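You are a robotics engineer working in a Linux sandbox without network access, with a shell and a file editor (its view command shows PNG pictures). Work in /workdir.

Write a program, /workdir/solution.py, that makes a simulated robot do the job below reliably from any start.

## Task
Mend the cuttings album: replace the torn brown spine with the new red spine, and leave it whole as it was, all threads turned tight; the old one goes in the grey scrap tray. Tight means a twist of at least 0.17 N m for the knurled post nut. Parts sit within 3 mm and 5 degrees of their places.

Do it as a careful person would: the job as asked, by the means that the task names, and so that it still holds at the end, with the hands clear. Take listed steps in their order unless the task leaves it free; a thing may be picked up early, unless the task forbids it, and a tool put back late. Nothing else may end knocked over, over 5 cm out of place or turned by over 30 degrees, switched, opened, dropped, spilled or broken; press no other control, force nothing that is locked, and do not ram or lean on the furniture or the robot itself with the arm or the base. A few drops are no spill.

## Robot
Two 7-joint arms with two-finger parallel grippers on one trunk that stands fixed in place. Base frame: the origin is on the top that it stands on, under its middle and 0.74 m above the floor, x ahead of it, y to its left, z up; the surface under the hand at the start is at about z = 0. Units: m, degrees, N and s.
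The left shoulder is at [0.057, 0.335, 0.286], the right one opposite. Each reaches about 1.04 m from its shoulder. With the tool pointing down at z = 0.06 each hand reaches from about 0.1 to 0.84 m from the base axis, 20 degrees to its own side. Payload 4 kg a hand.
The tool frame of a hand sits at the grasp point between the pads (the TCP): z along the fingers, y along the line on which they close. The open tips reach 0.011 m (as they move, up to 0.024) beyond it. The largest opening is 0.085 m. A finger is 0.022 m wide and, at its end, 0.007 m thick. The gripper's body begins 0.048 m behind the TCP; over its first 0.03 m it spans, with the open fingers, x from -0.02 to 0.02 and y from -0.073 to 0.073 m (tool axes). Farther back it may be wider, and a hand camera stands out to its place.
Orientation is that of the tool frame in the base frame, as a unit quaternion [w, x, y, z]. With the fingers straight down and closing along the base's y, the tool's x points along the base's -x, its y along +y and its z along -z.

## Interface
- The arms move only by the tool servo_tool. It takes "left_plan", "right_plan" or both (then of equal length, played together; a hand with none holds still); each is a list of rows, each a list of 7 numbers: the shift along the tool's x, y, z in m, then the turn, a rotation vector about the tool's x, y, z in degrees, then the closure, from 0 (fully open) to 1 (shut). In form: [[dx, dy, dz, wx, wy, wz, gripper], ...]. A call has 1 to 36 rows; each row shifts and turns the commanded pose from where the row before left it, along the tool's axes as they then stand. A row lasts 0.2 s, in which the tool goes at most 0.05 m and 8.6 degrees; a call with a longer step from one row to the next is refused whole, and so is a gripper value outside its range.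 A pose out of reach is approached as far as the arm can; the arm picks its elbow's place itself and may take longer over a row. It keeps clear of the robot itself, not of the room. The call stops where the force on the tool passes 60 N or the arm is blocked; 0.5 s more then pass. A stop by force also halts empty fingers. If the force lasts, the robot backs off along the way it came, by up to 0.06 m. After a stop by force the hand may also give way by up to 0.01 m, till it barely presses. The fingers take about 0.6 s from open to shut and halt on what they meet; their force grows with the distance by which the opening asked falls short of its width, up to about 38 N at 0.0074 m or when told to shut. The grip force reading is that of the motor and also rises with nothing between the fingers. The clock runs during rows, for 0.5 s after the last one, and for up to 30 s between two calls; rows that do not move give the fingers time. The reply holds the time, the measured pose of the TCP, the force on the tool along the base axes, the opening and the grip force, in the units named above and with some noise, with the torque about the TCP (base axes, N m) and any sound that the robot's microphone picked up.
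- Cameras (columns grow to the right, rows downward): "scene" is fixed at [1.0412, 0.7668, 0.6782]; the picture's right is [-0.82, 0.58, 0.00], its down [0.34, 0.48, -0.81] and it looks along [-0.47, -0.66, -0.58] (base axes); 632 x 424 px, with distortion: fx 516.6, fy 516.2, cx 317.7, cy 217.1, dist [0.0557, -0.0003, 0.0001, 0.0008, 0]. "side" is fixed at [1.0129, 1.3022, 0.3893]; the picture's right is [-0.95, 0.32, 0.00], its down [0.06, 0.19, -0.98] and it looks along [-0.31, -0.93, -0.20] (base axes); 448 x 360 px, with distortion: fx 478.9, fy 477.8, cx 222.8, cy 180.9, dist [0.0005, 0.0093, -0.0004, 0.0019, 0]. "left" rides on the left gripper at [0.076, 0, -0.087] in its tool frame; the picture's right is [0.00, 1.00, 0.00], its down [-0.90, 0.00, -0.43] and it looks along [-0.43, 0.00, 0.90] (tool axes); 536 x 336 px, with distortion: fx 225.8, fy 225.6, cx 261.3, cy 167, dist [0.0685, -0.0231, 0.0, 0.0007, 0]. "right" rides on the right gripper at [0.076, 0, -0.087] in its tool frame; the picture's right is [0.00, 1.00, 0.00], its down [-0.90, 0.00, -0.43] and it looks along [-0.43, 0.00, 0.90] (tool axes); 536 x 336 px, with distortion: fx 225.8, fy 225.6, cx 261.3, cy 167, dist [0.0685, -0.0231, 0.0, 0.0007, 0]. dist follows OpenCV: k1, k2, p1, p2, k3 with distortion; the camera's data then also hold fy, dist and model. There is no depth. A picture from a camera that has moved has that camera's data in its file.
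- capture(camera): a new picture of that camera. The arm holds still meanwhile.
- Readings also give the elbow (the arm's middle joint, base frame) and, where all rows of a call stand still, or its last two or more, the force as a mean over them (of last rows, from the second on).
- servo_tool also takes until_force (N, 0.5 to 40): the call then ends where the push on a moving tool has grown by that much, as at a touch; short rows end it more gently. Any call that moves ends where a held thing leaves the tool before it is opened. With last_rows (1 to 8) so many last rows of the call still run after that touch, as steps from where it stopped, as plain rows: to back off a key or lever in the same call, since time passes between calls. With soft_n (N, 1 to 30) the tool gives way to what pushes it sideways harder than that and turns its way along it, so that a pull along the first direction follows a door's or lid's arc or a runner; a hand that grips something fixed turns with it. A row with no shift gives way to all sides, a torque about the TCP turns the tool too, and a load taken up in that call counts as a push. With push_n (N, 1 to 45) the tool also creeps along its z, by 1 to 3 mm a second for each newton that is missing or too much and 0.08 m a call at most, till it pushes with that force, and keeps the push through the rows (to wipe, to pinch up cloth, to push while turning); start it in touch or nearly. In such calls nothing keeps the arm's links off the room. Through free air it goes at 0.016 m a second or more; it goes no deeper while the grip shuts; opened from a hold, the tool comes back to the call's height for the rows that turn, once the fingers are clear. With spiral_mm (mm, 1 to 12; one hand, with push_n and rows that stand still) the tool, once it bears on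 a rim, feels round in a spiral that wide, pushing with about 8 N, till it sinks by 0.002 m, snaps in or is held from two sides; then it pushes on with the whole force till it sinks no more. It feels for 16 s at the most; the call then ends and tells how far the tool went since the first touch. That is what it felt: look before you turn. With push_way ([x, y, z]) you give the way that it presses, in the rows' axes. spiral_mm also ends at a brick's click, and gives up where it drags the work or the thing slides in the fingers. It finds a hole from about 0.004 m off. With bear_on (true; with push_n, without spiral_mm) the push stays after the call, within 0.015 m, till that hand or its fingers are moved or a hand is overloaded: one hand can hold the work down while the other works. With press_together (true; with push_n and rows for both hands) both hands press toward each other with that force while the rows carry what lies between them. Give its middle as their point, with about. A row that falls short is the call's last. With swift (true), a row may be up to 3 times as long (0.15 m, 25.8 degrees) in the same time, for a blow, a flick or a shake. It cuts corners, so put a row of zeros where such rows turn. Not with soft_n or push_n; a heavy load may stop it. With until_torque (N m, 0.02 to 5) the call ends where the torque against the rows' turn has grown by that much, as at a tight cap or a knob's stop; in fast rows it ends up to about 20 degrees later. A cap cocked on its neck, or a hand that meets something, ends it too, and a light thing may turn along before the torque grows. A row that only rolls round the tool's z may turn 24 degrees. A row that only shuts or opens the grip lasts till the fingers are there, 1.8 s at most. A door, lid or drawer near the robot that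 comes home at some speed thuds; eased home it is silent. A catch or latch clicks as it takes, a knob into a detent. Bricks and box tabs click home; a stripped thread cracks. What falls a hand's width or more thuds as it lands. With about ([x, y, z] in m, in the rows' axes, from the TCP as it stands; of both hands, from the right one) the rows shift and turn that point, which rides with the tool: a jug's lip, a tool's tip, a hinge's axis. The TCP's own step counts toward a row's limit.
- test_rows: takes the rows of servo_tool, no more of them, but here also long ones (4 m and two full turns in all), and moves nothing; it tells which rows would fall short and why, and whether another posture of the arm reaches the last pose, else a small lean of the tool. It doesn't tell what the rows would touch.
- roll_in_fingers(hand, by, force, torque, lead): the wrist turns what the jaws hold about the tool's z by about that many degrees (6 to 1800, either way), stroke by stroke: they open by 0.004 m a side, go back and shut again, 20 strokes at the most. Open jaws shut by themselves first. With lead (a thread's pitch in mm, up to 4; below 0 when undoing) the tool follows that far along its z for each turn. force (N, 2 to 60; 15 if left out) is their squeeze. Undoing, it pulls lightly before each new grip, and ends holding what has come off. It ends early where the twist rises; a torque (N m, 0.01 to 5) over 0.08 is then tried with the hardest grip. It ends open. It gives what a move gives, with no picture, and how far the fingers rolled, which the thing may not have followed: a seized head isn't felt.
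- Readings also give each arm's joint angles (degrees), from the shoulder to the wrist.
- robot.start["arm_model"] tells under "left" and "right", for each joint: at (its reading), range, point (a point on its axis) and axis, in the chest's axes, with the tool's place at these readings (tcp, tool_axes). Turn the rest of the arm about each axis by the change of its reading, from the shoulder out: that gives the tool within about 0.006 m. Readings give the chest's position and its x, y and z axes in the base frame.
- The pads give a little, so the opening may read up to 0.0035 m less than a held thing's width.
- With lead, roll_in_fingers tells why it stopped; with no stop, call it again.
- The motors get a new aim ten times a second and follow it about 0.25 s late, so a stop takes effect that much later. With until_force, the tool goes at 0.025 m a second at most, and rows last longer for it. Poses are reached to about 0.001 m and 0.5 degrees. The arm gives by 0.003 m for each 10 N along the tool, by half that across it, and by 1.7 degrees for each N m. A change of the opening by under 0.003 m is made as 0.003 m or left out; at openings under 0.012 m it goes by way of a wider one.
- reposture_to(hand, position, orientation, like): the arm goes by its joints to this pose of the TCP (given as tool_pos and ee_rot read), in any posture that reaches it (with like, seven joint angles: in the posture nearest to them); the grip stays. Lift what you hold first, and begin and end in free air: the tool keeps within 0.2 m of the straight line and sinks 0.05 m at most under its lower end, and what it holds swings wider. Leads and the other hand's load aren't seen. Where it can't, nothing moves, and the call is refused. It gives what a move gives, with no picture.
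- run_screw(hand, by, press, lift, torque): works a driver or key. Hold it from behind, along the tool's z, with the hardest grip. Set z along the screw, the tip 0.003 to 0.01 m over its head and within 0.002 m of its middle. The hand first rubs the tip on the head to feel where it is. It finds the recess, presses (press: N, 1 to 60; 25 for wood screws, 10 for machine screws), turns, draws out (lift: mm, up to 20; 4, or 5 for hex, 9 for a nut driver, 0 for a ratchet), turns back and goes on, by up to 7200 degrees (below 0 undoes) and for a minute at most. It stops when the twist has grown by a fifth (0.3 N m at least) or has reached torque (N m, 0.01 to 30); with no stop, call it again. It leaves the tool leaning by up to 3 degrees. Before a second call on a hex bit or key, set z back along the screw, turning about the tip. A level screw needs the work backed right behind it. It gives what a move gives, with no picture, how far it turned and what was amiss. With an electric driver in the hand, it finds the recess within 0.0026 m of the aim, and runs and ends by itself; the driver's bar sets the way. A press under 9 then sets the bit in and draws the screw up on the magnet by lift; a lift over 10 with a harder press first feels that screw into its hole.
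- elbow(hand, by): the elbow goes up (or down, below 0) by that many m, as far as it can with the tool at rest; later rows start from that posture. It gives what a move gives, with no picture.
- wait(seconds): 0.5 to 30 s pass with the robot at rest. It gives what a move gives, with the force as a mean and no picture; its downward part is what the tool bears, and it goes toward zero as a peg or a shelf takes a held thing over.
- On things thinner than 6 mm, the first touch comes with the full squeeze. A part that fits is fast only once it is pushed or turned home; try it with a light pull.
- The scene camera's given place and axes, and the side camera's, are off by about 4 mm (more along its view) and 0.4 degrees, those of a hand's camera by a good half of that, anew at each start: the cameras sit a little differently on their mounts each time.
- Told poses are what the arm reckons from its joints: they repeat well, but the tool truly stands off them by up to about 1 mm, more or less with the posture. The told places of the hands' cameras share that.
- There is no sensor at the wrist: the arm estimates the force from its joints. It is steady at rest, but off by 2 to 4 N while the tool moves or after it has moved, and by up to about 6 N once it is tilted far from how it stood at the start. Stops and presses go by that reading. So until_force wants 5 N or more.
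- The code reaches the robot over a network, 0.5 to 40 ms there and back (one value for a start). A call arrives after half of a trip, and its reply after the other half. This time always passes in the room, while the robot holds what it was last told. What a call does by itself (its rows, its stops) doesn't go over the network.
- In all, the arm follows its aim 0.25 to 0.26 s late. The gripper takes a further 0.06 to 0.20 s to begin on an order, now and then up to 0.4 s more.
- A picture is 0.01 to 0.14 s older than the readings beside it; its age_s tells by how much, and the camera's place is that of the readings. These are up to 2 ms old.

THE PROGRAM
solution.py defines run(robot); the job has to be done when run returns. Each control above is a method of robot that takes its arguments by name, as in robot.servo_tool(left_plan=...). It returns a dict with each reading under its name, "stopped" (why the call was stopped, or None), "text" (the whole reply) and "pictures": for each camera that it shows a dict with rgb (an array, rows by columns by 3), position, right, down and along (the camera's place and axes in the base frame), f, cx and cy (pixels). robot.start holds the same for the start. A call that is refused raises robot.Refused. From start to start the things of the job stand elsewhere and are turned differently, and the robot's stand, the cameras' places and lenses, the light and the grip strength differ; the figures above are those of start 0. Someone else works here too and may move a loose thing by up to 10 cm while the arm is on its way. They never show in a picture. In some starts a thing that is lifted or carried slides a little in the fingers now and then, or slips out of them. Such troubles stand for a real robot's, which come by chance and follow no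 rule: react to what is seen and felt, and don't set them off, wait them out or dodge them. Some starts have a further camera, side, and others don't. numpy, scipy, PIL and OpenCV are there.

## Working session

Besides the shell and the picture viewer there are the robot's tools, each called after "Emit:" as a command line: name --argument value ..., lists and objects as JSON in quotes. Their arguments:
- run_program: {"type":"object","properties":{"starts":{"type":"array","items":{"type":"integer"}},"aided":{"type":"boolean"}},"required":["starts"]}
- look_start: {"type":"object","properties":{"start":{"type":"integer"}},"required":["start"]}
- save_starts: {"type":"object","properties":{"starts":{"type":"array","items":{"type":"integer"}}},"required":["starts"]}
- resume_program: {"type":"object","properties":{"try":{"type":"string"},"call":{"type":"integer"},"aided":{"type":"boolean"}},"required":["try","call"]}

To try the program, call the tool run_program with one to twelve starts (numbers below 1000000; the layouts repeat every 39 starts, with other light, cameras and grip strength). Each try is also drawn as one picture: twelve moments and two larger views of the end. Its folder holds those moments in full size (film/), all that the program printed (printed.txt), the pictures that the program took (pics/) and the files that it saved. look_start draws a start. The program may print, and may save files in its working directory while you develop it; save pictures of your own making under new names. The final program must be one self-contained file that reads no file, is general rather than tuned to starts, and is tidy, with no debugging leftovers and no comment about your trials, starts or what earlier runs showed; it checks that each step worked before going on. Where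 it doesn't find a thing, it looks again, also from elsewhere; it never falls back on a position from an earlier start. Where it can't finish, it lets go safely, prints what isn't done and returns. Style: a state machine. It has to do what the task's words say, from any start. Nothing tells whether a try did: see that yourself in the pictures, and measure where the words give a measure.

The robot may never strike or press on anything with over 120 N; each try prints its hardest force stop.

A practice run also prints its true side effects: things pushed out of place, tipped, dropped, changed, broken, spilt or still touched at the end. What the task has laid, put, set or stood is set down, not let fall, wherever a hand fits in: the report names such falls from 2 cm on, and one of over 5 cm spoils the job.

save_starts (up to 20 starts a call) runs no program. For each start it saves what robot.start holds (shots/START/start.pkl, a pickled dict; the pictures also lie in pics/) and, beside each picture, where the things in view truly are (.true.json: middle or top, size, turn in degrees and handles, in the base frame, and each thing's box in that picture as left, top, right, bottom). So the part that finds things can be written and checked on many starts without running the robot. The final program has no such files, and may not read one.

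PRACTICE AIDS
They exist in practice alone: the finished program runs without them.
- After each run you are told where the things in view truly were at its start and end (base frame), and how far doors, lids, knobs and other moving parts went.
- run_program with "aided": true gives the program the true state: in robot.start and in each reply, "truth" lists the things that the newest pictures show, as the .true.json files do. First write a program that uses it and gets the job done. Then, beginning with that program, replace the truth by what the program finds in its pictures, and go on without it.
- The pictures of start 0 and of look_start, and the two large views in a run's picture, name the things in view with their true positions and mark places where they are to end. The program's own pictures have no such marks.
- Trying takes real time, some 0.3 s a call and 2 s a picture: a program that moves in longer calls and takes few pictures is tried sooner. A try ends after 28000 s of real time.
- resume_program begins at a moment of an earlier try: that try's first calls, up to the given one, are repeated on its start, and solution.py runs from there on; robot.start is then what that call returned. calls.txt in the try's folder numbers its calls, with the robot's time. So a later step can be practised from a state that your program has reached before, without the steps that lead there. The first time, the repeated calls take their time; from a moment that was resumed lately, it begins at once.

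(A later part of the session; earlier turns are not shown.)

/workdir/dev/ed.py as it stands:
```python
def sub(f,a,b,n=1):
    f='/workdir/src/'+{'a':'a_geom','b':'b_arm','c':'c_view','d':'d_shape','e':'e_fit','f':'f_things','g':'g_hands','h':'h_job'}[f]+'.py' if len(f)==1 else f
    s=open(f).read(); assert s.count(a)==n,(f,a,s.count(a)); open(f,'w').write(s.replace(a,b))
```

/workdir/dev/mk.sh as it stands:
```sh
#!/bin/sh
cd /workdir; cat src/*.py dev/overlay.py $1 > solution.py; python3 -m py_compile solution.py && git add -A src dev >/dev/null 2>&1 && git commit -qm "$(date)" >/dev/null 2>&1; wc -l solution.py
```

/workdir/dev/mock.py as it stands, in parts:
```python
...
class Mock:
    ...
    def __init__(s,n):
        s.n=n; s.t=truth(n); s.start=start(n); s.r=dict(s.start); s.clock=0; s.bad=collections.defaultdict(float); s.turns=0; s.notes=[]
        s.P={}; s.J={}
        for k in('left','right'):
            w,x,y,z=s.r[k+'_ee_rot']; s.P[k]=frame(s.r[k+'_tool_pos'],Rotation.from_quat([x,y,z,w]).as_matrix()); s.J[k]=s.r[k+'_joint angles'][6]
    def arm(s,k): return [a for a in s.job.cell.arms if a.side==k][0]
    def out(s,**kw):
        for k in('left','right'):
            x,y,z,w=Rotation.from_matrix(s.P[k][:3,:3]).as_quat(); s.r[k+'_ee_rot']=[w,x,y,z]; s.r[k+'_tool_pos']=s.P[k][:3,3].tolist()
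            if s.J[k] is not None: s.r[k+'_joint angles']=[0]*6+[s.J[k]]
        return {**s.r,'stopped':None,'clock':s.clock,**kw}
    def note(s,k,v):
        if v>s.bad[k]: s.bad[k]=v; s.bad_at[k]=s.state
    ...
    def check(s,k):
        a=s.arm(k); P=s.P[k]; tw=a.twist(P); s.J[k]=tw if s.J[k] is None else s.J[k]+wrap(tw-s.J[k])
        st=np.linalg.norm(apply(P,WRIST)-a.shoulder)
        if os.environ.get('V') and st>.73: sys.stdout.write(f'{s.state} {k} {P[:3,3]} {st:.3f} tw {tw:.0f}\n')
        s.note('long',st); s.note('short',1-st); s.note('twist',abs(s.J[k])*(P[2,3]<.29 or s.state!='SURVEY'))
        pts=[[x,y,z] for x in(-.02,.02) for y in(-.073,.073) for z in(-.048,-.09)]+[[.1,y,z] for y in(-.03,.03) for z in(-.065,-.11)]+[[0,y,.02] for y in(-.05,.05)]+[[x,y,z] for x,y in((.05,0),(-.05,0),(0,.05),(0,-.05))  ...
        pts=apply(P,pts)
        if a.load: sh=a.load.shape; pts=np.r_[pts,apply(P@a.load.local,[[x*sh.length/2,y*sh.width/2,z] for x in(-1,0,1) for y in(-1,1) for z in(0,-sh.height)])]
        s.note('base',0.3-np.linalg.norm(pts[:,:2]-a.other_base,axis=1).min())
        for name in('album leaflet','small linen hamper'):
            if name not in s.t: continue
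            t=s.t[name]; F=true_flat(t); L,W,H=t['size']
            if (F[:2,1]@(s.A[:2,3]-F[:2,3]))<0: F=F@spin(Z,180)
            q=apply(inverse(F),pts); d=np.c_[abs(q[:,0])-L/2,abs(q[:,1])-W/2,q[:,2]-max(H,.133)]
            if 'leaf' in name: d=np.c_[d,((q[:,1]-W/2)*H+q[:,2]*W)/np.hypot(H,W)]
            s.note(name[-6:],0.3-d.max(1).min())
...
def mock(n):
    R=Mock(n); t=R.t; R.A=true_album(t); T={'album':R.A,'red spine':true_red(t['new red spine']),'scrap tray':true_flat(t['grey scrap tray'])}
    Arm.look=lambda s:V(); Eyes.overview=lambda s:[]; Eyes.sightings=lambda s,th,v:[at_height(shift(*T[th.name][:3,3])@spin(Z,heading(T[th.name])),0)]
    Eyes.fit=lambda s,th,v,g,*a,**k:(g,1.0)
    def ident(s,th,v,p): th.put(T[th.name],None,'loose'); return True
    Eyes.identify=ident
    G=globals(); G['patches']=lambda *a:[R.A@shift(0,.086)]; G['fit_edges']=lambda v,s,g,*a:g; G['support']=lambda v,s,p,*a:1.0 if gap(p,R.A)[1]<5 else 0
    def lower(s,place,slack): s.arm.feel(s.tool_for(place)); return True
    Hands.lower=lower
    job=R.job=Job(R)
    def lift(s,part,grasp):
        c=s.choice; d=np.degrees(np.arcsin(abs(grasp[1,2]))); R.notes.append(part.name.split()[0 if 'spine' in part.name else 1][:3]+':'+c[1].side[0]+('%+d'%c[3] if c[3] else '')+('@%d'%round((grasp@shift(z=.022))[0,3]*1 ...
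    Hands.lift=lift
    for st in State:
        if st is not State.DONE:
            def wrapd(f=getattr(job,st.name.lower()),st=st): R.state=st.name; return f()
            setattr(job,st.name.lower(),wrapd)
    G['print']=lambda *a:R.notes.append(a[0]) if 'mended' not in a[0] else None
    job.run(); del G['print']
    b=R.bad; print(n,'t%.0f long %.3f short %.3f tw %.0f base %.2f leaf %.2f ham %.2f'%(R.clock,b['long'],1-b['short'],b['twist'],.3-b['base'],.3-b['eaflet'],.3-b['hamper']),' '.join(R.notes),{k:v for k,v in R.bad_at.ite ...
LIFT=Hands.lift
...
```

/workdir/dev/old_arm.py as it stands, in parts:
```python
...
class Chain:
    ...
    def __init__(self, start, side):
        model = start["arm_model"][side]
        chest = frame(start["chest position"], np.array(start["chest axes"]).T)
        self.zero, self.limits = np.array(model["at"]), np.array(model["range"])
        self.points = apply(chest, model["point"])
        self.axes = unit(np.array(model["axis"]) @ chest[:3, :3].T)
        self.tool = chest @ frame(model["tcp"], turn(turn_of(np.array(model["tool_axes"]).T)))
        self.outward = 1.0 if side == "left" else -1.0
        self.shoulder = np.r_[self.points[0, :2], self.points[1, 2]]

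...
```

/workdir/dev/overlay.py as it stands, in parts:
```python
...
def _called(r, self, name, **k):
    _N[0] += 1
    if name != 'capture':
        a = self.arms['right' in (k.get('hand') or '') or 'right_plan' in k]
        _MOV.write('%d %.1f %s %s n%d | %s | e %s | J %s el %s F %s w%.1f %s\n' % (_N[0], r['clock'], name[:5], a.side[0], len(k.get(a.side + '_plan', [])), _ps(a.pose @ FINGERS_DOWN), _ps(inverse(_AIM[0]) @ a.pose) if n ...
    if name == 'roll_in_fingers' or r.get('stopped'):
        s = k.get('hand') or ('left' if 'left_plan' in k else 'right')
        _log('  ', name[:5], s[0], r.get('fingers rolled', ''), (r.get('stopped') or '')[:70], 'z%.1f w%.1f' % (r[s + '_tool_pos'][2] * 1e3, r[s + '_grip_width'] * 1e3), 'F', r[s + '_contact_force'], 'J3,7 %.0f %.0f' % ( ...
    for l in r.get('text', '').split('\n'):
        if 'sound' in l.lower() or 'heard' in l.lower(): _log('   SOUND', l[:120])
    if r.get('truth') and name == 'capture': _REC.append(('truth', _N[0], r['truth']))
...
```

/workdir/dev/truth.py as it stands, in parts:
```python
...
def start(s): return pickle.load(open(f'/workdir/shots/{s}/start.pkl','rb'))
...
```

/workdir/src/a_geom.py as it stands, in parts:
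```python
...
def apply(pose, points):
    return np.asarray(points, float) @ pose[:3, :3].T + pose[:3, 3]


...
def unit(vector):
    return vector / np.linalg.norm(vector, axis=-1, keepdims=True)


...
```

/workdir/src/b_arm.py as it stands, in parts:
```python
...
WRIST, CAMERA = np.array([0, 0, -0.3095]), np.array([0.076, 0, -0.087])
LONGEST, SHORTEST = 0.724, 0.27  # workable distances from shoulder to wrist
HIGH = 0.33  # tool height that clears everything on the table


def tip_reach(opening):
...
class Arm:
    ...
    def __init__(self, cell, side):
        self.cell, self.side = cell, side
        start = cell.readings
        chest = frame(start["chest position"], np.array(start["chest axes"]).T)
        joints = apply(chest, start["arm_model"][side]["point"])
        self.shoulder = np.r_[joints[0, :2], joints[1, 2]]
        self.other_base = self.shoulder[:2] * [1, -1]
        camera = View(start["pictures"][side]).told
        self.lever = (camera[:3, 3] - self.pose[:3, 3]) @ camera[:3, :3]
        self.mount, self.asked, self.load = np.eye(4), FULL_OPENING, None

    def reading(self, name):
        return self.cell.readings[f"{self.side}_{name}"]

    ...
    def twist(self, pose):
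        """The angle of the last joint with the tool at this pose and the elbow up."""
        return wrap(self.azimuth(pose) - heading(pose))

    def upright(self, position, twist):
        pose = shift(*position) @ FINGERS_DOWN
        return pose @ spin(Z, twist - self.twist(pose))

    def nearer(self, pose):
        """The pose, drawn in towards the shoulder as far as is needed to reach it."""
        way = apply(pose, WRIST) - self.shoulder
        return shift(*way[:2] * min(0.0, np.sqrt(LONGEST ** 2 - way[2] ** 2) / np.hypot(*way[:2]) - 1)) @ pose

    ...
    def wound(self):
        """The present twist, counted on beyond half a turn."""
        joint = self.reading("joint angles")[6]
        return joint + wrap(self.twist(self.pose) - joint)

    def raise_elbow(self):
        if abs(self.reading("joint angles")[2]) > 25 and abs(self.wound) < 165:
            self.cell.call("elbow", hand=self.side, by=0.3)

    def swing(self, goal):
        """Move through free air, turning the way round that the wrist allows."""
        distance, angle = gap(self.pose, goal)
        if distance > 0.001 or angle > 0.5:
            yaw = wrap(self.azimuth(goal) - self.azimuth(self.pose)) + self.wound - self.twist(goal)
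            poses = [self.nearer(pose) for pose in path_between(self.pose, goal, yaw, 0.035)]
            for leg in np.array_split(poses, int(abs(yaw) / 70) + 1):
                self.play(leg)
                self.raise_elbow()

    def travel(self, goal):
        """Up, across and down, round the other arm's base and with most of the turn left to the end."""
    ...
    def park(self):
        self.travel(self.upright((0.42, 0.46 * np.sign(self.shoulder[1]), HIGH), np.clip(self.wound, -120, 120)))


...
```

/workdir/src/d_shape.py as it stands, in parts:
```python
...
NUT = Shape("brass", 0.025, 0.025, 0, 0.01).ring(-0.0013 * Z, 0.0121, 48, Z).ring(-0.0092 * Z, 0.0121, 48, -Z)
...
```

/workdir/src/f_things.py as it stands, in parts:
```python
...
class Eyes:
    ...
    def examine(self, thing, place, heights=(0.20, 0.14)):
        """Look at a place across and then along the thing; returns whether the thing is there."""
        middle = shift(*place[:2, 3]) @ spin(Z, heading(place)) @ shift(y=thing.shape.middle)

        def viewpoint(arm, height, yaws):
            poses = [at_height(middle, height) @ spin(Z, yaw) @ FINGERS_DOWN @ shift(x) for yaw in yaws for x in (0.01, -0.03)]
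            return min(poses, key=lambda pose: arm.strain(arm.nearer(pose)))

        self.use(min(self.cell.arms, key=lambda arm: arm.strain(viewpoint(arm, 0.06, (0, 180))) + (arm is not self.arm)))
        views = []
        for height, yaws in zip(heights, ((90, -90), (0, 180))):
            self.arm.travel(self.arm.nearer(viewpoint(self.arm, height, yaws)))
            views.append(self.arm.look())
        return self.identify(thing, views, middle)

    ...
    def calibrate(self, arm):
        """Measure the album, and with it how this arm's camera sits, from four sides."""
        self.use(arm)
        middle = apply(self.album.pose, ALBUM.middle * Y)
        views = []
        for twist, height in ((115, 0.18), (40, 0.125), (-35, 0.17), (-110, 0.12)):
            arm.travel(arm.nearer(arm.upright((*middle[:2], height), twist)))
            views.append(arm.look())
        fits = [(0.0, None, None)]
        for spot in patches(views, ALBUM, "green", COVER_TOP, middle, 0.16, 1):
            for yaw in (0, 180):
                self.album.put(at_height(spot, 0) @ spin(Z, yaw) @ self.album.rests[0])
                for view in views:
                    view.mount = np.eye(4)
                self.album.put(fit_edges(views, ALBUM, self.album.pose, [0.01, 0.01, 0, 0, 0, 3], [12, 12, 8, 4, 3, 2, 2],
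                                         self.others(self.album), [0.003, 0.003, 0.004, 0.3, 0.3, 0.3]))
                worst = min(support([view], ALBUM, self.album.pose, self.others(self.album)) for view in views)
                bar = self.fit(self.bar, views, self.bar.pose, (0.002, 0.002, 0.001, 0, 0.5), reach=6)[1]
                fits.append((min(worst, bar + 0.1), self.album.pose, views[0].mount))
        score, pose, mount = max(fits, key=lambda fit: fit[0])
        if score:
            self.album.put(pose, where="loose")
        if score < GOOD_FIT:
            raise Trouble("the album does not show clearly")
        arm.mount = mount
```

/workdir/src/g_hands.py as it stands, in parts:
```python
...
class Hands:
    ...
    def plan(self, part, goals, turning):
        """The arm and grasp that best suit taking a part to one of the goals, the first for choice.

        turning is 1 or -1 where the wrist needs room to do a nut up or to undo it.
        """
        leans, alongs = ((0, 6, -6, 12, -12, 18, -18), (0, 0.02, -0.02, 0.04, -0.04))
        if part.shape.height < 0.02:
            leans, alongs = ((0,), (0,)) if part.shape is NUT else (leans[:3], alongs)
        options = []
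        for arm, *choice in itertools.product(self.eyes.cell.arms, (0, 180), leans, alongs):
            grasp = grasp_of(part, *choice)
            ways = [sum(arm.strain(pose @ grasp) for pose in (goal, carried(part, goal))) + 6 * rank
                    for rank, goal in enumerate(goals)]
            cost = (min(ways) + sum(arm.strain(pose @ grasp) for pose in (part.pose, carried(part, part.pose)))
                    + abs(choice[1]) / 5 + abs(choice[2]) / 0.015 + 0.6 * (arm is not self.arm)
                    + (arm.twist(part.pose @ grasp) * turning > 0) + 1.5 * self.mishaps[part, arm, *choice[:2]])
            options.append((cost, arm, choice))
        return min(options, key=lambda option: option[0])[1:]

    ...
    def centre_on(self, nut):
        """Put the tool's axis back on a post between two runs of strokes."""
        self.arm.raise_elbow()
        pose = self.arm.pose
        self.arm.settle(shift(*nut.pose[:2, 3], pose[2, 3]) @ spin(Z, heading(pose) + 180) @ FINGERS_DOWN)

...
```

View /workdir/tmp/a.png

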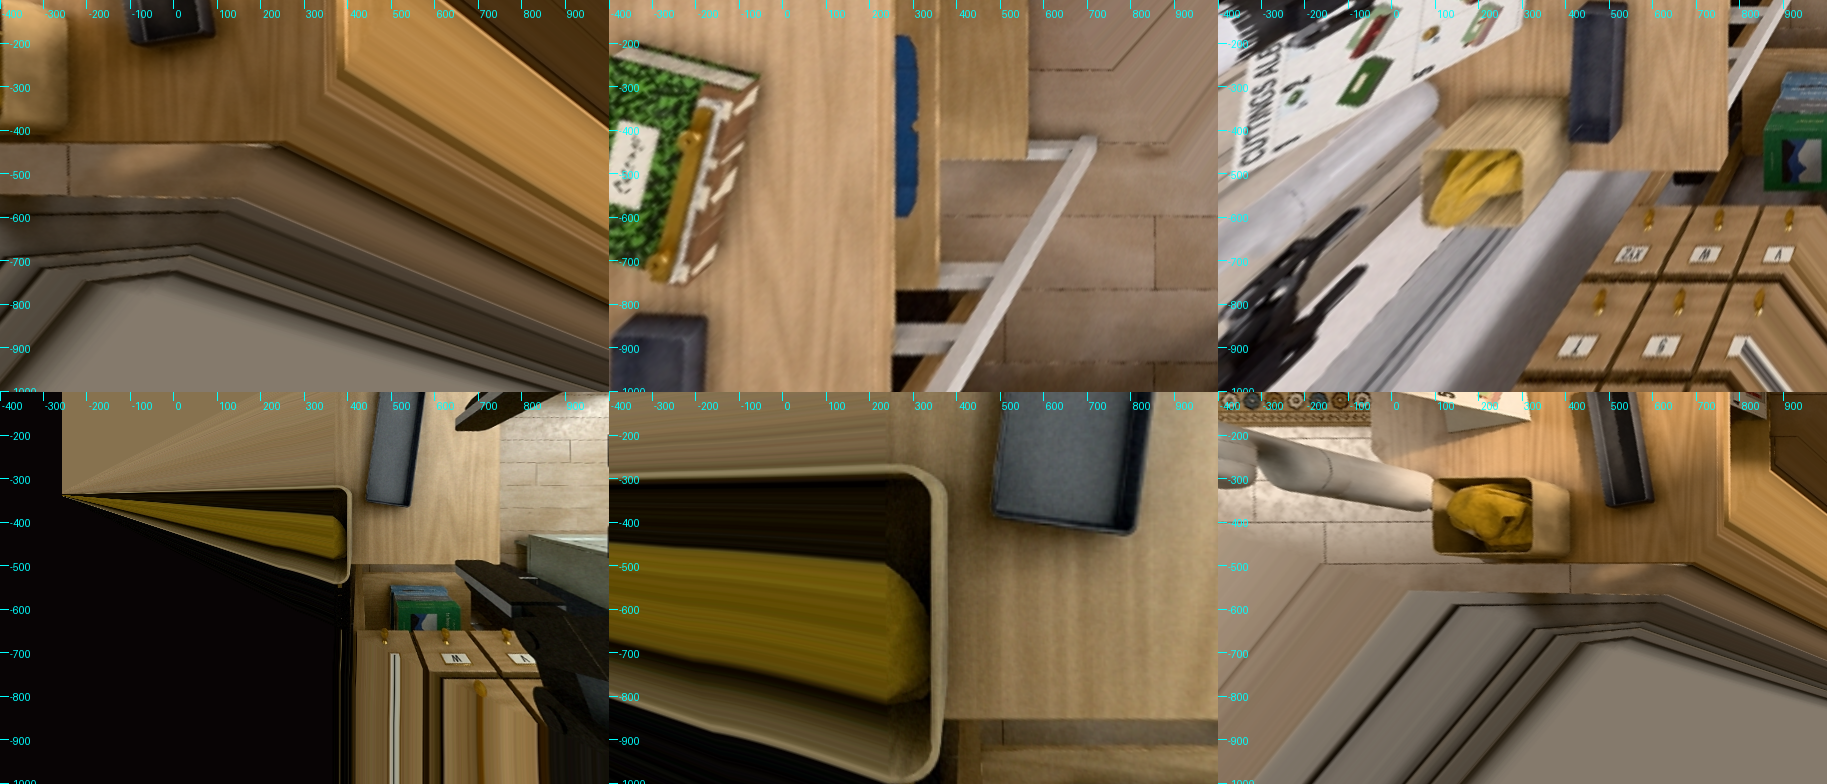

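```bash
cd /workdir; python3 - <<'E'
exec(open('dev/ed.py').read())
sub('b','''HIGH = 0.33  # tool height that clears everything on the table
''','''HIGH = 0.33  # tool height that clears everything on the table
IDLE = {"left": (0.36, 0.50, HIGH), "right": (0.30, -0.28, HIGH)}  # a wall stands close on the right
''')
sub('b','''        joints = apply(chest, start["arm_model"][side]["point"])
''','''        model = start["arm_model"][side]
        joints = apply(chest, model["point"])
        self.sense = np.sign(np.dot(model["axis"][6], model["tool_axes"][2]))
''')
sub('b','''        joint = self.reading("joint angles")[6]
''','''        joint = self.sense * self.reading("joint angles")[6]
''')
sub('b','''        if abs(self.reading("joint angles")[2]) > 25 and abs(self.wound) < 165:
''','''        """Turning the tool swings the elbow out to the side; bring it back over the arm's line."""
        line = unit(apply(self.pose, WRIST) - self.shoulder)
        side, elbow = unit(np.cross(Z, line)), self.reading("elbow") - self.shoulder
        if abs(elbow @ side) > max(0.04, 0.3 * elbow @ np.cross(line, side)) and abs(self.wound) < 165:
''')
sub('b','int(abs(yaw) / 70) + 1','int(abs(yaw) / 42) + 1')
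sub('b','(0.42, 0.46 * np.sign(self.shoulder[1]), HIGH)','IDLE[self.side]')
sub('f','''            arm.travel(arm.nearer(arm.upright((*middle[:2], height), twist)))
''','''            arm.travel(arm.nearer(arm.upright((*middle[:2], height), twist * sense)))
''')
sub('f','''        views = []
        for twist, height in''','''        views, sense = [], np.copysign(1, arm.wound)
        for twist, height in''')
sub('g','''        leans, alongs = ((0, 6, -6, 12, -12, 18, -18), (0, 0.02, -0.02, 0.04, -0.04))
        if part.shape.height < 0.02:
            leans, alongs = ((0,), (0,)) if part.shape is NUT else (leans[:3], alongs)
        options = []
        for arm, *choice in itertools.product(self.eyes.cell.arms, (0, 180), leans, alongs):
''','''        flips, leans, alongs = (0, 180), (0, 6, -6, 12, -12, 18, -18), (0, 0.02, -0.02, 0.04, -0.04)
        if part.shape is NUT:
            flips, leans, alongs = range(0, 360, 15), (0,), (0,)
        elif part.shape.height < 0.02:
            leans = leans[:3]
        options = []
        for arm, *choice in itertools.product(self.eyes.cell.arms, flips, leans, alongs):
''')
sub('g','''(arm.twist(part.pose @ grasp) * turning > 0)''','''abs(turning) * abs(arm.twist(part.pose @ grasp) + 30 * turning) / 60''')
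sub('g','''        self.arm.raise_elbow()
        pose = self.arm.pose
''','''        pose = self.arm.pose
''')
sub('dev/mock.py',"s.J[k]=s.r[k+'_joint angles'][6]\n","s.J[k]=s.r[k+'_joint angles'][6]*(1 if k=='left' else -1)\n")
sub('dev/mock.py',"[0]*6+[s.J[k]]","[0]*6+[s.J[k]*(1 if k=='left' else -1)]; s.r[k+'_elbow']=[0.057,.335*(1 if k=='left' else -1),.7]")
sub('dev/mock.py',"        s.note('base',","        s.note('wall',-pts[:,1].min()+s.t.get('small linen hamper',{'centre':[0,-.6]})['centre'][1]+0.15)\n        s.note('base',")
sub('dev/mock.py',"ham %.2f'%(","ham %.2f wall %.2f'%(")
sub('dev/mock.py',".3-b['hamper'])",".3-b['hamper'],.3-b['wall'])")
sub('dev/overlay.py',"'clock'))]))","'clock')) or 'short' in l]))")
E
python3 dev/mock.py | sed -e 's/nut://g; s/bar://g; s/str://g; s/short/sh/; s/long/lo/' | awk '{printf "%s %s %s %s %s ",$1,$8,$12,$14,$16; for(i=17;i<=NF;i++) printf "%s ",$i; print ""}' | paste - - ; dev/mk.sh
```

```text
0 115 0.14 0.07 0.17 l l l l bro:l+12 red:l l l l l 	1 160 0.11 0.04 0.21 l l l l bro:r red:l l l l l 
2 174 0.09 0.05 0.14 l l l l bro:r red:ld18 red:l l l l l {'twist': 'SURVEY'} 	3 115 0.06 0.07 0.20 l r r r bro:r red:ld11 red:r r r r r 
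4 115 0.05 0.03 0.17 l l l l bro:r red:ld18 red:l l l l l 	5 146 0.06 0.09 0.12 l l l l bro:l red:l l l l l 
6 146 0.05 0.07 0.17 l l l l bro:r red:l l l l l 	7 161 0.08 0.09 0.25 l l l l bro:r red:l l l l l {'twist': 'SURVEY'} 
8 166 0.12 0.08 0.24 l l l l bro:r red:l l l l l {'twist': 'SURVEY'} 	9 115 0.09 0.05 0.17 l l l l bro:r red:ld18 red:l l l l l 
10 146 0.05 0.07 0.17 l l l l bro:r red:l l l l l 	11 121 0.17 0.07 0.24 l r l l bro:r-12 red:ld18 red:l l l l r 
12 161 0.10 0.07 0.17 l l l l bro:l+6 red:l l l l l {'twist': 'SURVEY'} 	13 152 0.08 0.08 0.24 l l l l bro:r red:l l l l l 
14 119 0.08 0.05 0.21 l r r r bro:r red:ld20 red:l l l l r 	15 119 0.07 0.06 0.20 l l l l bro:r red:l l l l l 
16 115 0.11 0.06 0.17 l l l l bro:r red:ld18 red:l l l l l 	17 115 0.07 0.30 0.30 l l l l bro:r red:ld18 red:l l l l l 
18 119 0.16 0.07 0.24 l r r r bro:r red:ld18 red:r r r r r 	19 115 0.03 0.09 0.12 l l l l bro:l red:l l l l l 
20 151 0.13 0.07 0.20 l l l l bro:r red:l l l l l 	21 160 0.05 0.06 0.23 l l l l bro:r red:l l l l l {'twist': 'SURVEY'} 
22 128 0.04 0.30 0.30 r r r r bro:l-6 red:r+6@2 r r r r 	23 124 0.03 0.30 0.20 r r r r bro:r red:ld20 red:r r r r r 
24 150 0.09 0.07 0.17 l l l l bro:l+6 red:l l l l l 	25 125 0.04 0.30 0.30 r r r r bro:l red:r r r r r 
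26 151 0.09 0.08 0.17 l l l l bro:l red:l l l l l 	27 120 0.07 0.08 0.17 l l l l bro:r red:l l l l l 
28 115 0.09 0.06 0.17 l l l l bro:l red:l l l l l 	29 115 0.07 0.03 0.19 l l l l bro:r red:ld18 red:l l l l l 
30 123 0.05 0.30 0.25 l r r r bro:r red:l+6 r r r r 	31 115 0.09 0.06 0.21 l r r r bro:r red:ld20 red:r r r r r 
32 117 0.11 0.05 0.23 l r l l bro:r-6 red:l l l l r 	33 166 0.11 0.05 0.21 l l l l bro:r red:ld20 red:l l l l l {'twist': 'SURVEY'} 
34 120 0.10 0.08 0.22 l l l l bro:r red:ld20 red:l l l l l 	35 115 0.05 0.04 0.20 l l l l bro:r red:l l l l l 
36 115 0.10 0.30 0.30 l l l l bro:r red:l l l l l 	37 167 0.12 0.08 0.22 l r r r bro:r red:l l l l r {'twist': 'SURVEY'} 
38 169 0.09 0.05 0.23 l r r r bro:r red:l l l l r {'twist': 'SURVEY'} 	
1243 solution.py
```

Emit:
run_program --starts '[6,4]' --aided true

```text
start 6: the program ran to its end; ended at 1236 s after 521 calls; force stops 0; side effects: none; picture: runs/014_start6/film.png
truly, at the start (base frame, m): green album block middle [0.429, 0.124, 0.03], turned 91.0 degrees; new red spine middle [0.519, 0.417, 0.026], turned 91.0 degrees; packing strip middle [0.495, 0.125, 0.043], turned 91.0 degrees; brass clamp bar middle [0.495, 0.125, 0.05], turned 91.0 degrees; knurled post nut middle [0.496, 0.05, 0.059], turned 91.0 degrees; knurled post nut middle [0.494, 0.2, 0.059], turned 91.0 degrees; torn brown spine middle [0.497, 0.125, 0.023], turned 91.0 degrees; grey scrap tray top [0.538, -0.222, 0.004], turned 99.0 degrees; grey scrap tray middle [0.538, -0.222, 0.015], turned 99.0 degrees; album leaflet middle [0.197, 0.027, 0.133], turned 98.0 degrees; spine rest middle [0.517, 0.417, 0.018], turned 91.0 degrees; small yellow t-shirt middle [0.302, -0.403, 0.043], its own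 corners (two of the hem, then the upper outer ends) [[0.364, -0.415, 0.007], [0.285, -0.428, 0.007], [0.278, -0.335, 0.026], [0.357, -0.46, 0.006]], the middle of its top edge [0.211, -0.349, 0.006], 15% lying open; small linen hamper middle [0.305, -0.402, 0.045], turned 90.0 degrees
truly, at the end (base frame, m): green album block middle [0.429, 0.122, 0.03], turned 91.0 degrees; new red spine middle [0.497, 0.123, 0.023], turned 91.0 degrees; packing strip middle [0.495, 0.123, 0.043], turned 90.0 degrees; brass clamp bar middle [0.494, 0.123, 0.05], turned 91.0 degrees; knurled post nut middle [0.496, 0.048, 0.059], turned -46.0 degrees; knurled post nut middle [0.494, 0.198, 0.059], turned -27.0 degrees; torn brown spine middle [0.524, -0.231, 0.008], turned -81.0 degrees; grey scrap tray top [0.538, -0.222, 0.004], turned 99.0 degrees; small yellow t-shirt middle [0.302, -0.403, 0.043], its own corners (two of the hem, then the upper outer ends) [[0.364, -0.415, 0.007], [0.285, -0.428, 0.007], [0.278, -0.335, 0.026], [0.357, -0.46, 0.006]], the middle of its top edge [0.211, -0.349, 0.006], 15% lying open; small linen hamper middle [0.305, -0.402, 0.045], turned 90.0 degrees; red patch plug middle [0.281, 0.583, 0.007], turned 90.0 degrees; red patch lead middle [0.394, 0.599, 0.003]; red patch plug middle [0.281, 0.617, 0.007], turned 90.0 degrees; white patch plug middle [0.281, 0.644, 0.007], turned 90.0 degrees; spine rest middle [0.517, 0.417, 0.018], turned 91.0 degrees; white patch lead middle [0.394, 0.66, 0.003]
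630 Trouble while putting the brown spine in the tray: the tray is not where it was.
1236 The album is mended.

start 4: the program ran to its end; ended at 625 s after 377 calls; force stops 0; side effects: none; picture: runs/014_start4/film.png
truly, at the start (base frame, m): green album block middle [0.493, 0.104, 0.03], turned 75.0 degrees; new red spine middle [0.561, 0.444, 0.004], turned 99.0 degrees; packing strip middle [0.557, 0.087, 0.043], turned 75.0 degrees; brass clamp bar middle [0.557, 0.087, 0.05], turned 75.0 degrees; knurled post nut middle [0.538, 0.014, 0.059], turned 75.0 degrees; knurled post nut middle [0.576, 0.16, 0.059], turned 75.0 degrees; torn brown spine middle [0.558, 0.087, 0.023], turned 75.0 degrees; grey scrap tray top [0.488, -0.246, 0.004], turned 87.0 degrees; grey scrap tray middle [0.488, -0.246, 0.015], turned 87.0 degrees; spine rest middle [0.469, 0.439, 0.018], turned 85.0 degrees; album leaflet middle [0.236, 0.061, 0.133], turned 81.0 degrees; small yellow t-shirt middle [0.302, -0.403, 0.043], its own corners (two of the hem, then the upper outer ends) [[0.365, -0.415, 0.007], [0.286, -0.427, 0.007], [0.279, -0.335, 0.026], [0.357, -0.46, 0.006]], the middle of its top edge [0.211, -0.349, 0.006], 15% lying open; small linen hamper middle [0.305, -0.402, 0.045], turned 90.0 degrees; red patch lead middle [0.394, 0.6, 0.003]
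truly, at the end (base frame, m): green album block middle [0.365, 0.093, 0.03], turned 118.0 degrees; new red spine middle [0.561, 0.444, 0.004], turned 99.0 degrees; packing strip middle [0.424, 0.124, 0.043], turned 118.0 degrees; brass clamp bar middle [0.424, 0.124, 0.05], turned 118.0 degrees; knurled post nut middle [0.459, 0.058, 0.059], turned 118.0 degrees; knurled post nut middle [0.388, 0.19, 0.064], turned 82.0 degrees; torn brown spine middle [0.425, 0.125, 0.023], turned 118.0 degrees; grey scrap tray top [0.488, -0.246, 0.004], turned 87.0 degrees; small yellow t-shirt middle [0.302, -0.403, 0.043], its own corners (two of the hem, then the upper outer ends) [[0.365, -0.415, 0.007], [0.286, -0.427, 0.007], [0.279, -0.335, 0.026], [0.357, -0.46, 0.006]], the middle of its top edge [0.211, -0.349, 0.006], 15% lying open; small linen hamper middle [0.305, -0.402, 0.045], turned 90.0 degrees; spine rest middle [0.469, 0.439, 0.018], turned 85.0 degrees; red patch plug middle [0.281, 0.583, 0.007], turned 90.0 degrees; red patch lead middle [0.394, 0.6, 0.003]; red patch plug middle [0.281, 0.617, 0.007], turned 90.0 degrees; white patch plug middle [0.281, 0.644, 0.007], turned 90.0 degrees; white patch lead middle [0.394, 0.66, 0.003]
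truly, parts that move: catalogue drawer o slides from 0 (shut) to 264 (open) mm: 0 at the start, 0 to 0 on the way, 0 at the end; catalogue drawer p slides from 0 (shut) to 264 (open) mm: 0 at the start, 0 to 0 on the way, 0 at the end
62 Trouble while finding the album, the new spine and the tray: the album does not show clearly.
357 Trouble while taking the post nuts off: the album is not where it was.
462 Trouble while taking the post nuts off: the post nut is nowhere to be seen.
516 Trouble while taking the post nuts off: the right arm did not get through: stopped in row 5 (right hand): the arm was blocked (hand on something outside); the commanded pose is now the measured one.
549 Trouble while taking the post nuts off: the right arm did not get through: stopped in row 5 (right hand): the arm was blocked (hand on something outside); the commanded pose is now the measured one.
584 Trouble while taking the post nuts off: the right arm did not get through: stopped in row 5 (right hand): the arm was blocked (hand on something outside); the commanded pose is now the measured one.
619 Trouble while taking the post nuts off: the right arm did not get through: stopped in row 5 (right hand): the arm was blocked (hand on something outside); the commanded pose is now the measured one.
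619 Not done: taking the post nuts off; taking the clamp bar off; taking the packing strip off; putting the brown spine in the tray; fitting the red spine; putting the packing strip back; putting the clamp bar back; turning the post nuts tight; checking the finished album.
```

```bash
cd /workdir; ls; wc -l src/*.py; ls runs | tail -10; git log --oneline | head -5
```

```text
__pycache__
dev
pics
runs
shots
solution.py
src
start0
tmp
   80 src/a_geom.py
  196 src/b_arm.py
   89 src/c_view.py
   96 src/d_shape.py
  157 src/e_fit.py
  175 src/f_things.py
  240 src/g_hands.py
  150 src/h_job.py
 1183 total
010_start5
010_start9
011_start22
011_start25
012_start3
012_start4
012_start6
013_start6
014_start4
014_start6bash: git: command not found
```

```bash
cd /workdir; cat src/a_geom.py src/b_arm.py
```

```text
"""Mend the cuttings album: swap the torn brown spine for the new red one."""
import collections
import enum
import itertools

import cv2
import numpy as np
from scipy.spatial.transform import Rotation

X, Y, Z = np.eye(3)


# ---------------------------------------------------------------- geometry

def turn(vector):
    """Rotation matrix of a rotation vector in degrees."""
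    return cv2.Rodrigues(np.radians(np.asarray(vector, float)))[0]


def turn_of(matrix):
    """Rotation vector, in degrees, of a rotation matrix."""
    return Rotation.from_matrix(matrix).as_rotvec(degrees=True)


def frame(position=(0, 0, 0), rotation=np.eye(3)):
    pose = np.eye(4)
    pose[:3, :3], pose[:3, 3] = rotation, position
    return pose


def shift(x=0.0, y=0.0, z=0.0):
    return frame((x, y, z))


def spin(axis, degrees):
    return frame(rotation=turn(axis * degrees))


def inverse(pose):
    return frame(-pose[:3, :3].T @ pose[:3, 3], pose[:3, :3].T)


def apply(pose, points):
    return np.asarray(points, float) @ pose[:3, :3].T + pose[:3, 3]


def heading(pose):
    return np.degrees(np.arctan2(pose[1, 0], pose[0, 0]))


def tilt(pose):
    return np.degrees(np.arccos(np.clip(pose[2, 2], -1, 1)))


def wrap(degrees):
    return (degrees + 180.0) % 360.0 - 180.0


def gap(a, b):
    """Distance in m and angle in degrees between two poses."""
    return np.linalg.norm(a[:3, 3] - b[:3, 3]), np.linalg.norm(turn_of(a[:3, :3].T @ b[:3, :3]))


def at_height(pose, z):
    return shift(z=z - pose[2, 3]) @ pose


def swivelled(pose, degrees):
    """The pose turned on the spot about the vertical."""
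    return frame(pose[:3, 3], turn(degrees * Z) @ pose[:3, :3])


def unit(vector):
    return vector / np.linalg.norm(vector, axis=-1, keepdims=True)


class Trouble(Exception):
    """A step did not go as planned."""


# ---------------------------------------------------------------- arms

FULL_OPENING = 0.085
FINGERS_DOWN = frame(rotation=np.diag([-1.0, 1.0, -1.0]))
WRIST, CAMERA = np.array([0, 0, -0.3095]), np.array([0.076, 0, -0.087])
LONGEST, SHORTEST = 0.724, 0.27  # workable distances from shoulder to wrist
HIGH = 0.33  # tool height that clears everything on the table
IDLE = {"left": (0.36, 0.50, HIGH), "right": (0.30, -0.28, HIGH)}  # a wall stands close on the right


def tip_reach(opening):
    """How far the finger tips stand beyond the TCP at this opening."""
    return float(np.interp(opening, [0, .015, .025, .033, .044, .055, .07, .085],
                           [.0243, .0245, .0241, .0234, .0222, .0203, .0165, .0111]))


def path_between(a, b, yaw, step):
    """Poses on the straight way from a to b, turning by yaw about the vertical."""
    bend = turn_of(a[:3, :3].T @ turn(-yaw * Z) @ b[:3, :3])
    way = b[:3, 3] - a[:3, 3]
    count = int(max(np.linalg.norm(way) / step, (abs(yaw) + np.linalg.norm(bend)) / 7.5)) + 1
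    return [frame(a[:3, 3] + way * t, turn(yaw * t * Z) @ a[:3, :3] @ turn(bend * t))
            for t in np.arange(1, count + 1) / count]


class Arm:
    """One arm with its camera, moved by absolute poses of its tool."""

    def __init__(self, cell, side):
        self.cell, self.side = cell, side
        start = cell.readings
        chest = frame(start["chest position"], np.array(start["chest axes"]).T)
        model = start["arm_model"][side]
        joints = apply(chest, model["point"])
        self.sense = np.sign(np.dot(model["axis"][6], model["tool_axes"][2]))
        self.shoulder = np.r_[joints[0, :2], joints[1, 2]]
        self.other_base = self.shoulder[:2] * [1, -1]
        camera = View(start["pictures"][side]).told
        self.lever = (camera[:3, 3] - self.pose[:3, 3]) @ camera[:3, :3]
        self.mount, self.asked, self.load = np.eye(4), FULL_OPENING, None

    def reading(self, name):
        return self.cell.readings[f"{self.side}_{name}"]

    @property
    def pose(self):
        w, x, y, z = self.reading("ee_rot")
        return frame(self.reading("tool_pos"), Rotation.from_quat([x, y, z, w]).as_matrix())

    @property
    def opening(self):
        return self.reading("grip_width")

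    @property
    def holding(self):
        return self.load is not None and self.opening > self.load.shape.width - 0.006

    def look(self):
        view = View(self.cell.picture(self.side), self.mount)
        view.told[:3, 3] = self.pose[:3, 3] + view.told[:3, :3] @ self.lever
        return view.hide(self.pose, finger_hulls(self.opening))

    def azimuth(self, pose):
        x, y, _ = apply(pose, WRIST) - self.shoulder
        return np.degrees(np.arctan2(y, x))

    def twist(self, pose):
        """The angle of the last joint with the tool at this pose and the elbow up."""
        return wrap(self.azimuth(pose) - heading(pose))

    def upright(self, position, twist):
        pose = shift(*position) @ FINGERS_DOWN
        return pose @ spin(Z, twist - self.twist(pose))

    def nearer(self, pose):
        """The pose, drawn in towards the shoulder as far as is needed to reach it."""
        way = apply(pose, WRIST) - self.shoulder
        return shift(*way[:2] * min(0.0, np.sqrt(LONGEST ** 2 - way[2] ** 2) / np.hypot(*way[:2]) - 1)) @ pose

    def strain(self, pose):
        """How awkward a pose is: nothing where it is easy, tens where it is out of reach."""
        stretch, twist = np.linalg.norm(apply(pose, WRIST) - self.shoulder), abs(self.twist(pose))
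        hand = apply(pose, [0 * Z, CAMERA, WRIST])[:, :2]
        excess = [40 * (stretch - 0.70), 2000 * (stretch - LONGEST), 40 * (0.32 - stretch), 2000 * (SHORTEST - stretch),
                  (twist - 120) / 20, twist - 155, *60 * (0.17 - np.linalg.norm(hand - self.other_base, axis=1)),
                  *60 * (0.12 - np.linalg.norm(hand, axis=1))]
        return np.maximum(excess, 0).sum()

    def play(self, poses, **options):
        """Run through poses. Only a guarded move may end early; returns whether it did."""
        for first in range(0, len(poses), 36):
            leg, rows = [self.pose, *poses[first:first + 36]], []
            for a, b in zip(leg, leg[1:]):
                change = inverse(a) @ b
                rows.append([*change[:3, 3], *turn_of(change[:3, :3]), 1 - self.asked / FULL_OPENING])
            stopped = self.cell.call("servo_tool", **{f"{self.side}_plan": np.round(rows, 6).tolist()}, **options)["stopped"]
            if self.load and not self.holding:
                raise Trouble(f"the {self.load.name} slipped out of the fingers")
            if stopped and options:
                return True
            if stopped or gap(self.pose, leg[-1])[0] > 0.006:
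                raise Trouble(f"the {self.side} arm did not get through: {stopped or 'it fell short'}")
        return False

    def move(self, goal, step=0.04, **options):
        return self.play(path_between(self.pose, goal, wrap(heading(goal) - heading(self.pose)), step), **options)

    def settle(self, goal):
        """Move to a pose and correct until the readings agree with it."""
        for _ in range(4):
            distance, angle = gap(self.pose, goal)
            if distance < 0.0003 and angle < 0.12:
                return
            self.move(goal, 0.02)

    def feel(self, goal, force=6.0):
        """Move gently until something resists; returns how far above the goal the tool stands."""
        self.move(goal, 0.002, until_force=force)
        return self.pose[2, 3] - goal[2, 3]

    @property
    def wound(self):
        """The present twist, counted on beyond half a turn."""
        joint = self.sense * self.reading("joint angles")[6]
        return joint + wrap(self.twist(self.pose) - joint)

    def raise_elbow(self):
        """Turning the tool swings the elbow out to the side; bring it back over the arm's line."""
        line = unit(apply(self.pose, WRIST) - self.shoulder)
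        side, elbow = unit(np.cross(Z, line)), self.reading("elbow") - self.shoulder
        if abs(elbow @ side) > max(0.04, 0.3 * elbow @ np.cross(line, side)) and abs(self.wound) < 165:
            self.cell.call("elbow", hand=self.side, by=0.3)

    def swing(self, goal):
        """Move through free air, turning the way round that the wrist allows."""
        distance, angle = gap(self.pose, goal)
        if distance > 0.001 or angle > 0.5:
            yaw = wrap(self.azimuth(goal) - self.azimuth(self.pose)) + self.wound - self.twist(goal)
            poses = [self.nearer(pose) for pose in path_between(self.pose, goal, yaw, 0.035)]
            for leg in np.array_split(poses, int(abs(yaw) / 42) + 1):
                self.play(leg)
                self.raise_elbow()

    def travel(self, goal):
        """Up, across and down, round the other arm's base and with most of the turn left to the end."""
        level = max(self.pose[2, 3], goal[2, 3])
        first, last = (self.nearer(at_height(pose, level)) for pose in (self.pose, goal))
        if level > self.pose[2, 3] + 0.002:
            self.move(first)
        if abs(self.wound) > 150:
            first = swivelled(first, self.wound - np.clip(self.wound, -140, 140))
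            self.swing(first)
        start, way = first[:2, 3], last[:2, 3] - first[:2, 3]
        if np.linalg.norm(way) > 0.15:
            via = start + np.clip((self.other_base - start) @ way / (way @ way), 0.3, 0.7) * way - self.other_base
            via = self.other_base + via * max(1.0, 0.19 / np.linalg.norm(via))
            if abs(wrap(heading(last) - heading(first))) > 30 or self.strain(last) > 1 or self.strain(first) > 1:
                via = shift(*via - start) @ first
                self.swing(swivelled(via, self.azimuth(via) - self.azimuth(first)))
        self.swing(last)
        self.swing(goal)

    def grip(self, opening):
        if abs(opening - self.asked) > 0.001:
            self.asked = min(opening, FULL_OPENING)
            self.play([self.pose])

    def roll(self, degrees, **options):
        """Turn what is between the fingers; returns how far they rolled and why they stopped."""
        reply = self.cell.call("roll_in_fingers", hand=self.side, by=degrees, **options)
        self.asked = self.opening
        return reply["fingers rolled"], reply["stopped"] or ""

    def park(self):
        self.travel(self.upright(IDLE[self.side], np.clip(self.wound, -120, 120)))


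class Cell:
    """The robot with its latest readings."""

    def __init__(self, robot):
        self.robot, self.readings = robot, dict(robot.start)
        self.arms = [Arm(self, side) for side in ("left", "right")]

    def call(self, name, **arguments):
        try:
            reply = getattr(self.robot, name)(**arguments)
        except self.robot.Refused as refusal:
            raise Trouble(f"{name} was refused: {refusal}") from refusal
        self.readings.update({key: value for key, value in reply.items() if key.startswith(("left_", "right_", "clock"))})
        return reply

    def picture(self, camera):
        return self.call("capture", camera=camera)["pictures"][camera]
```

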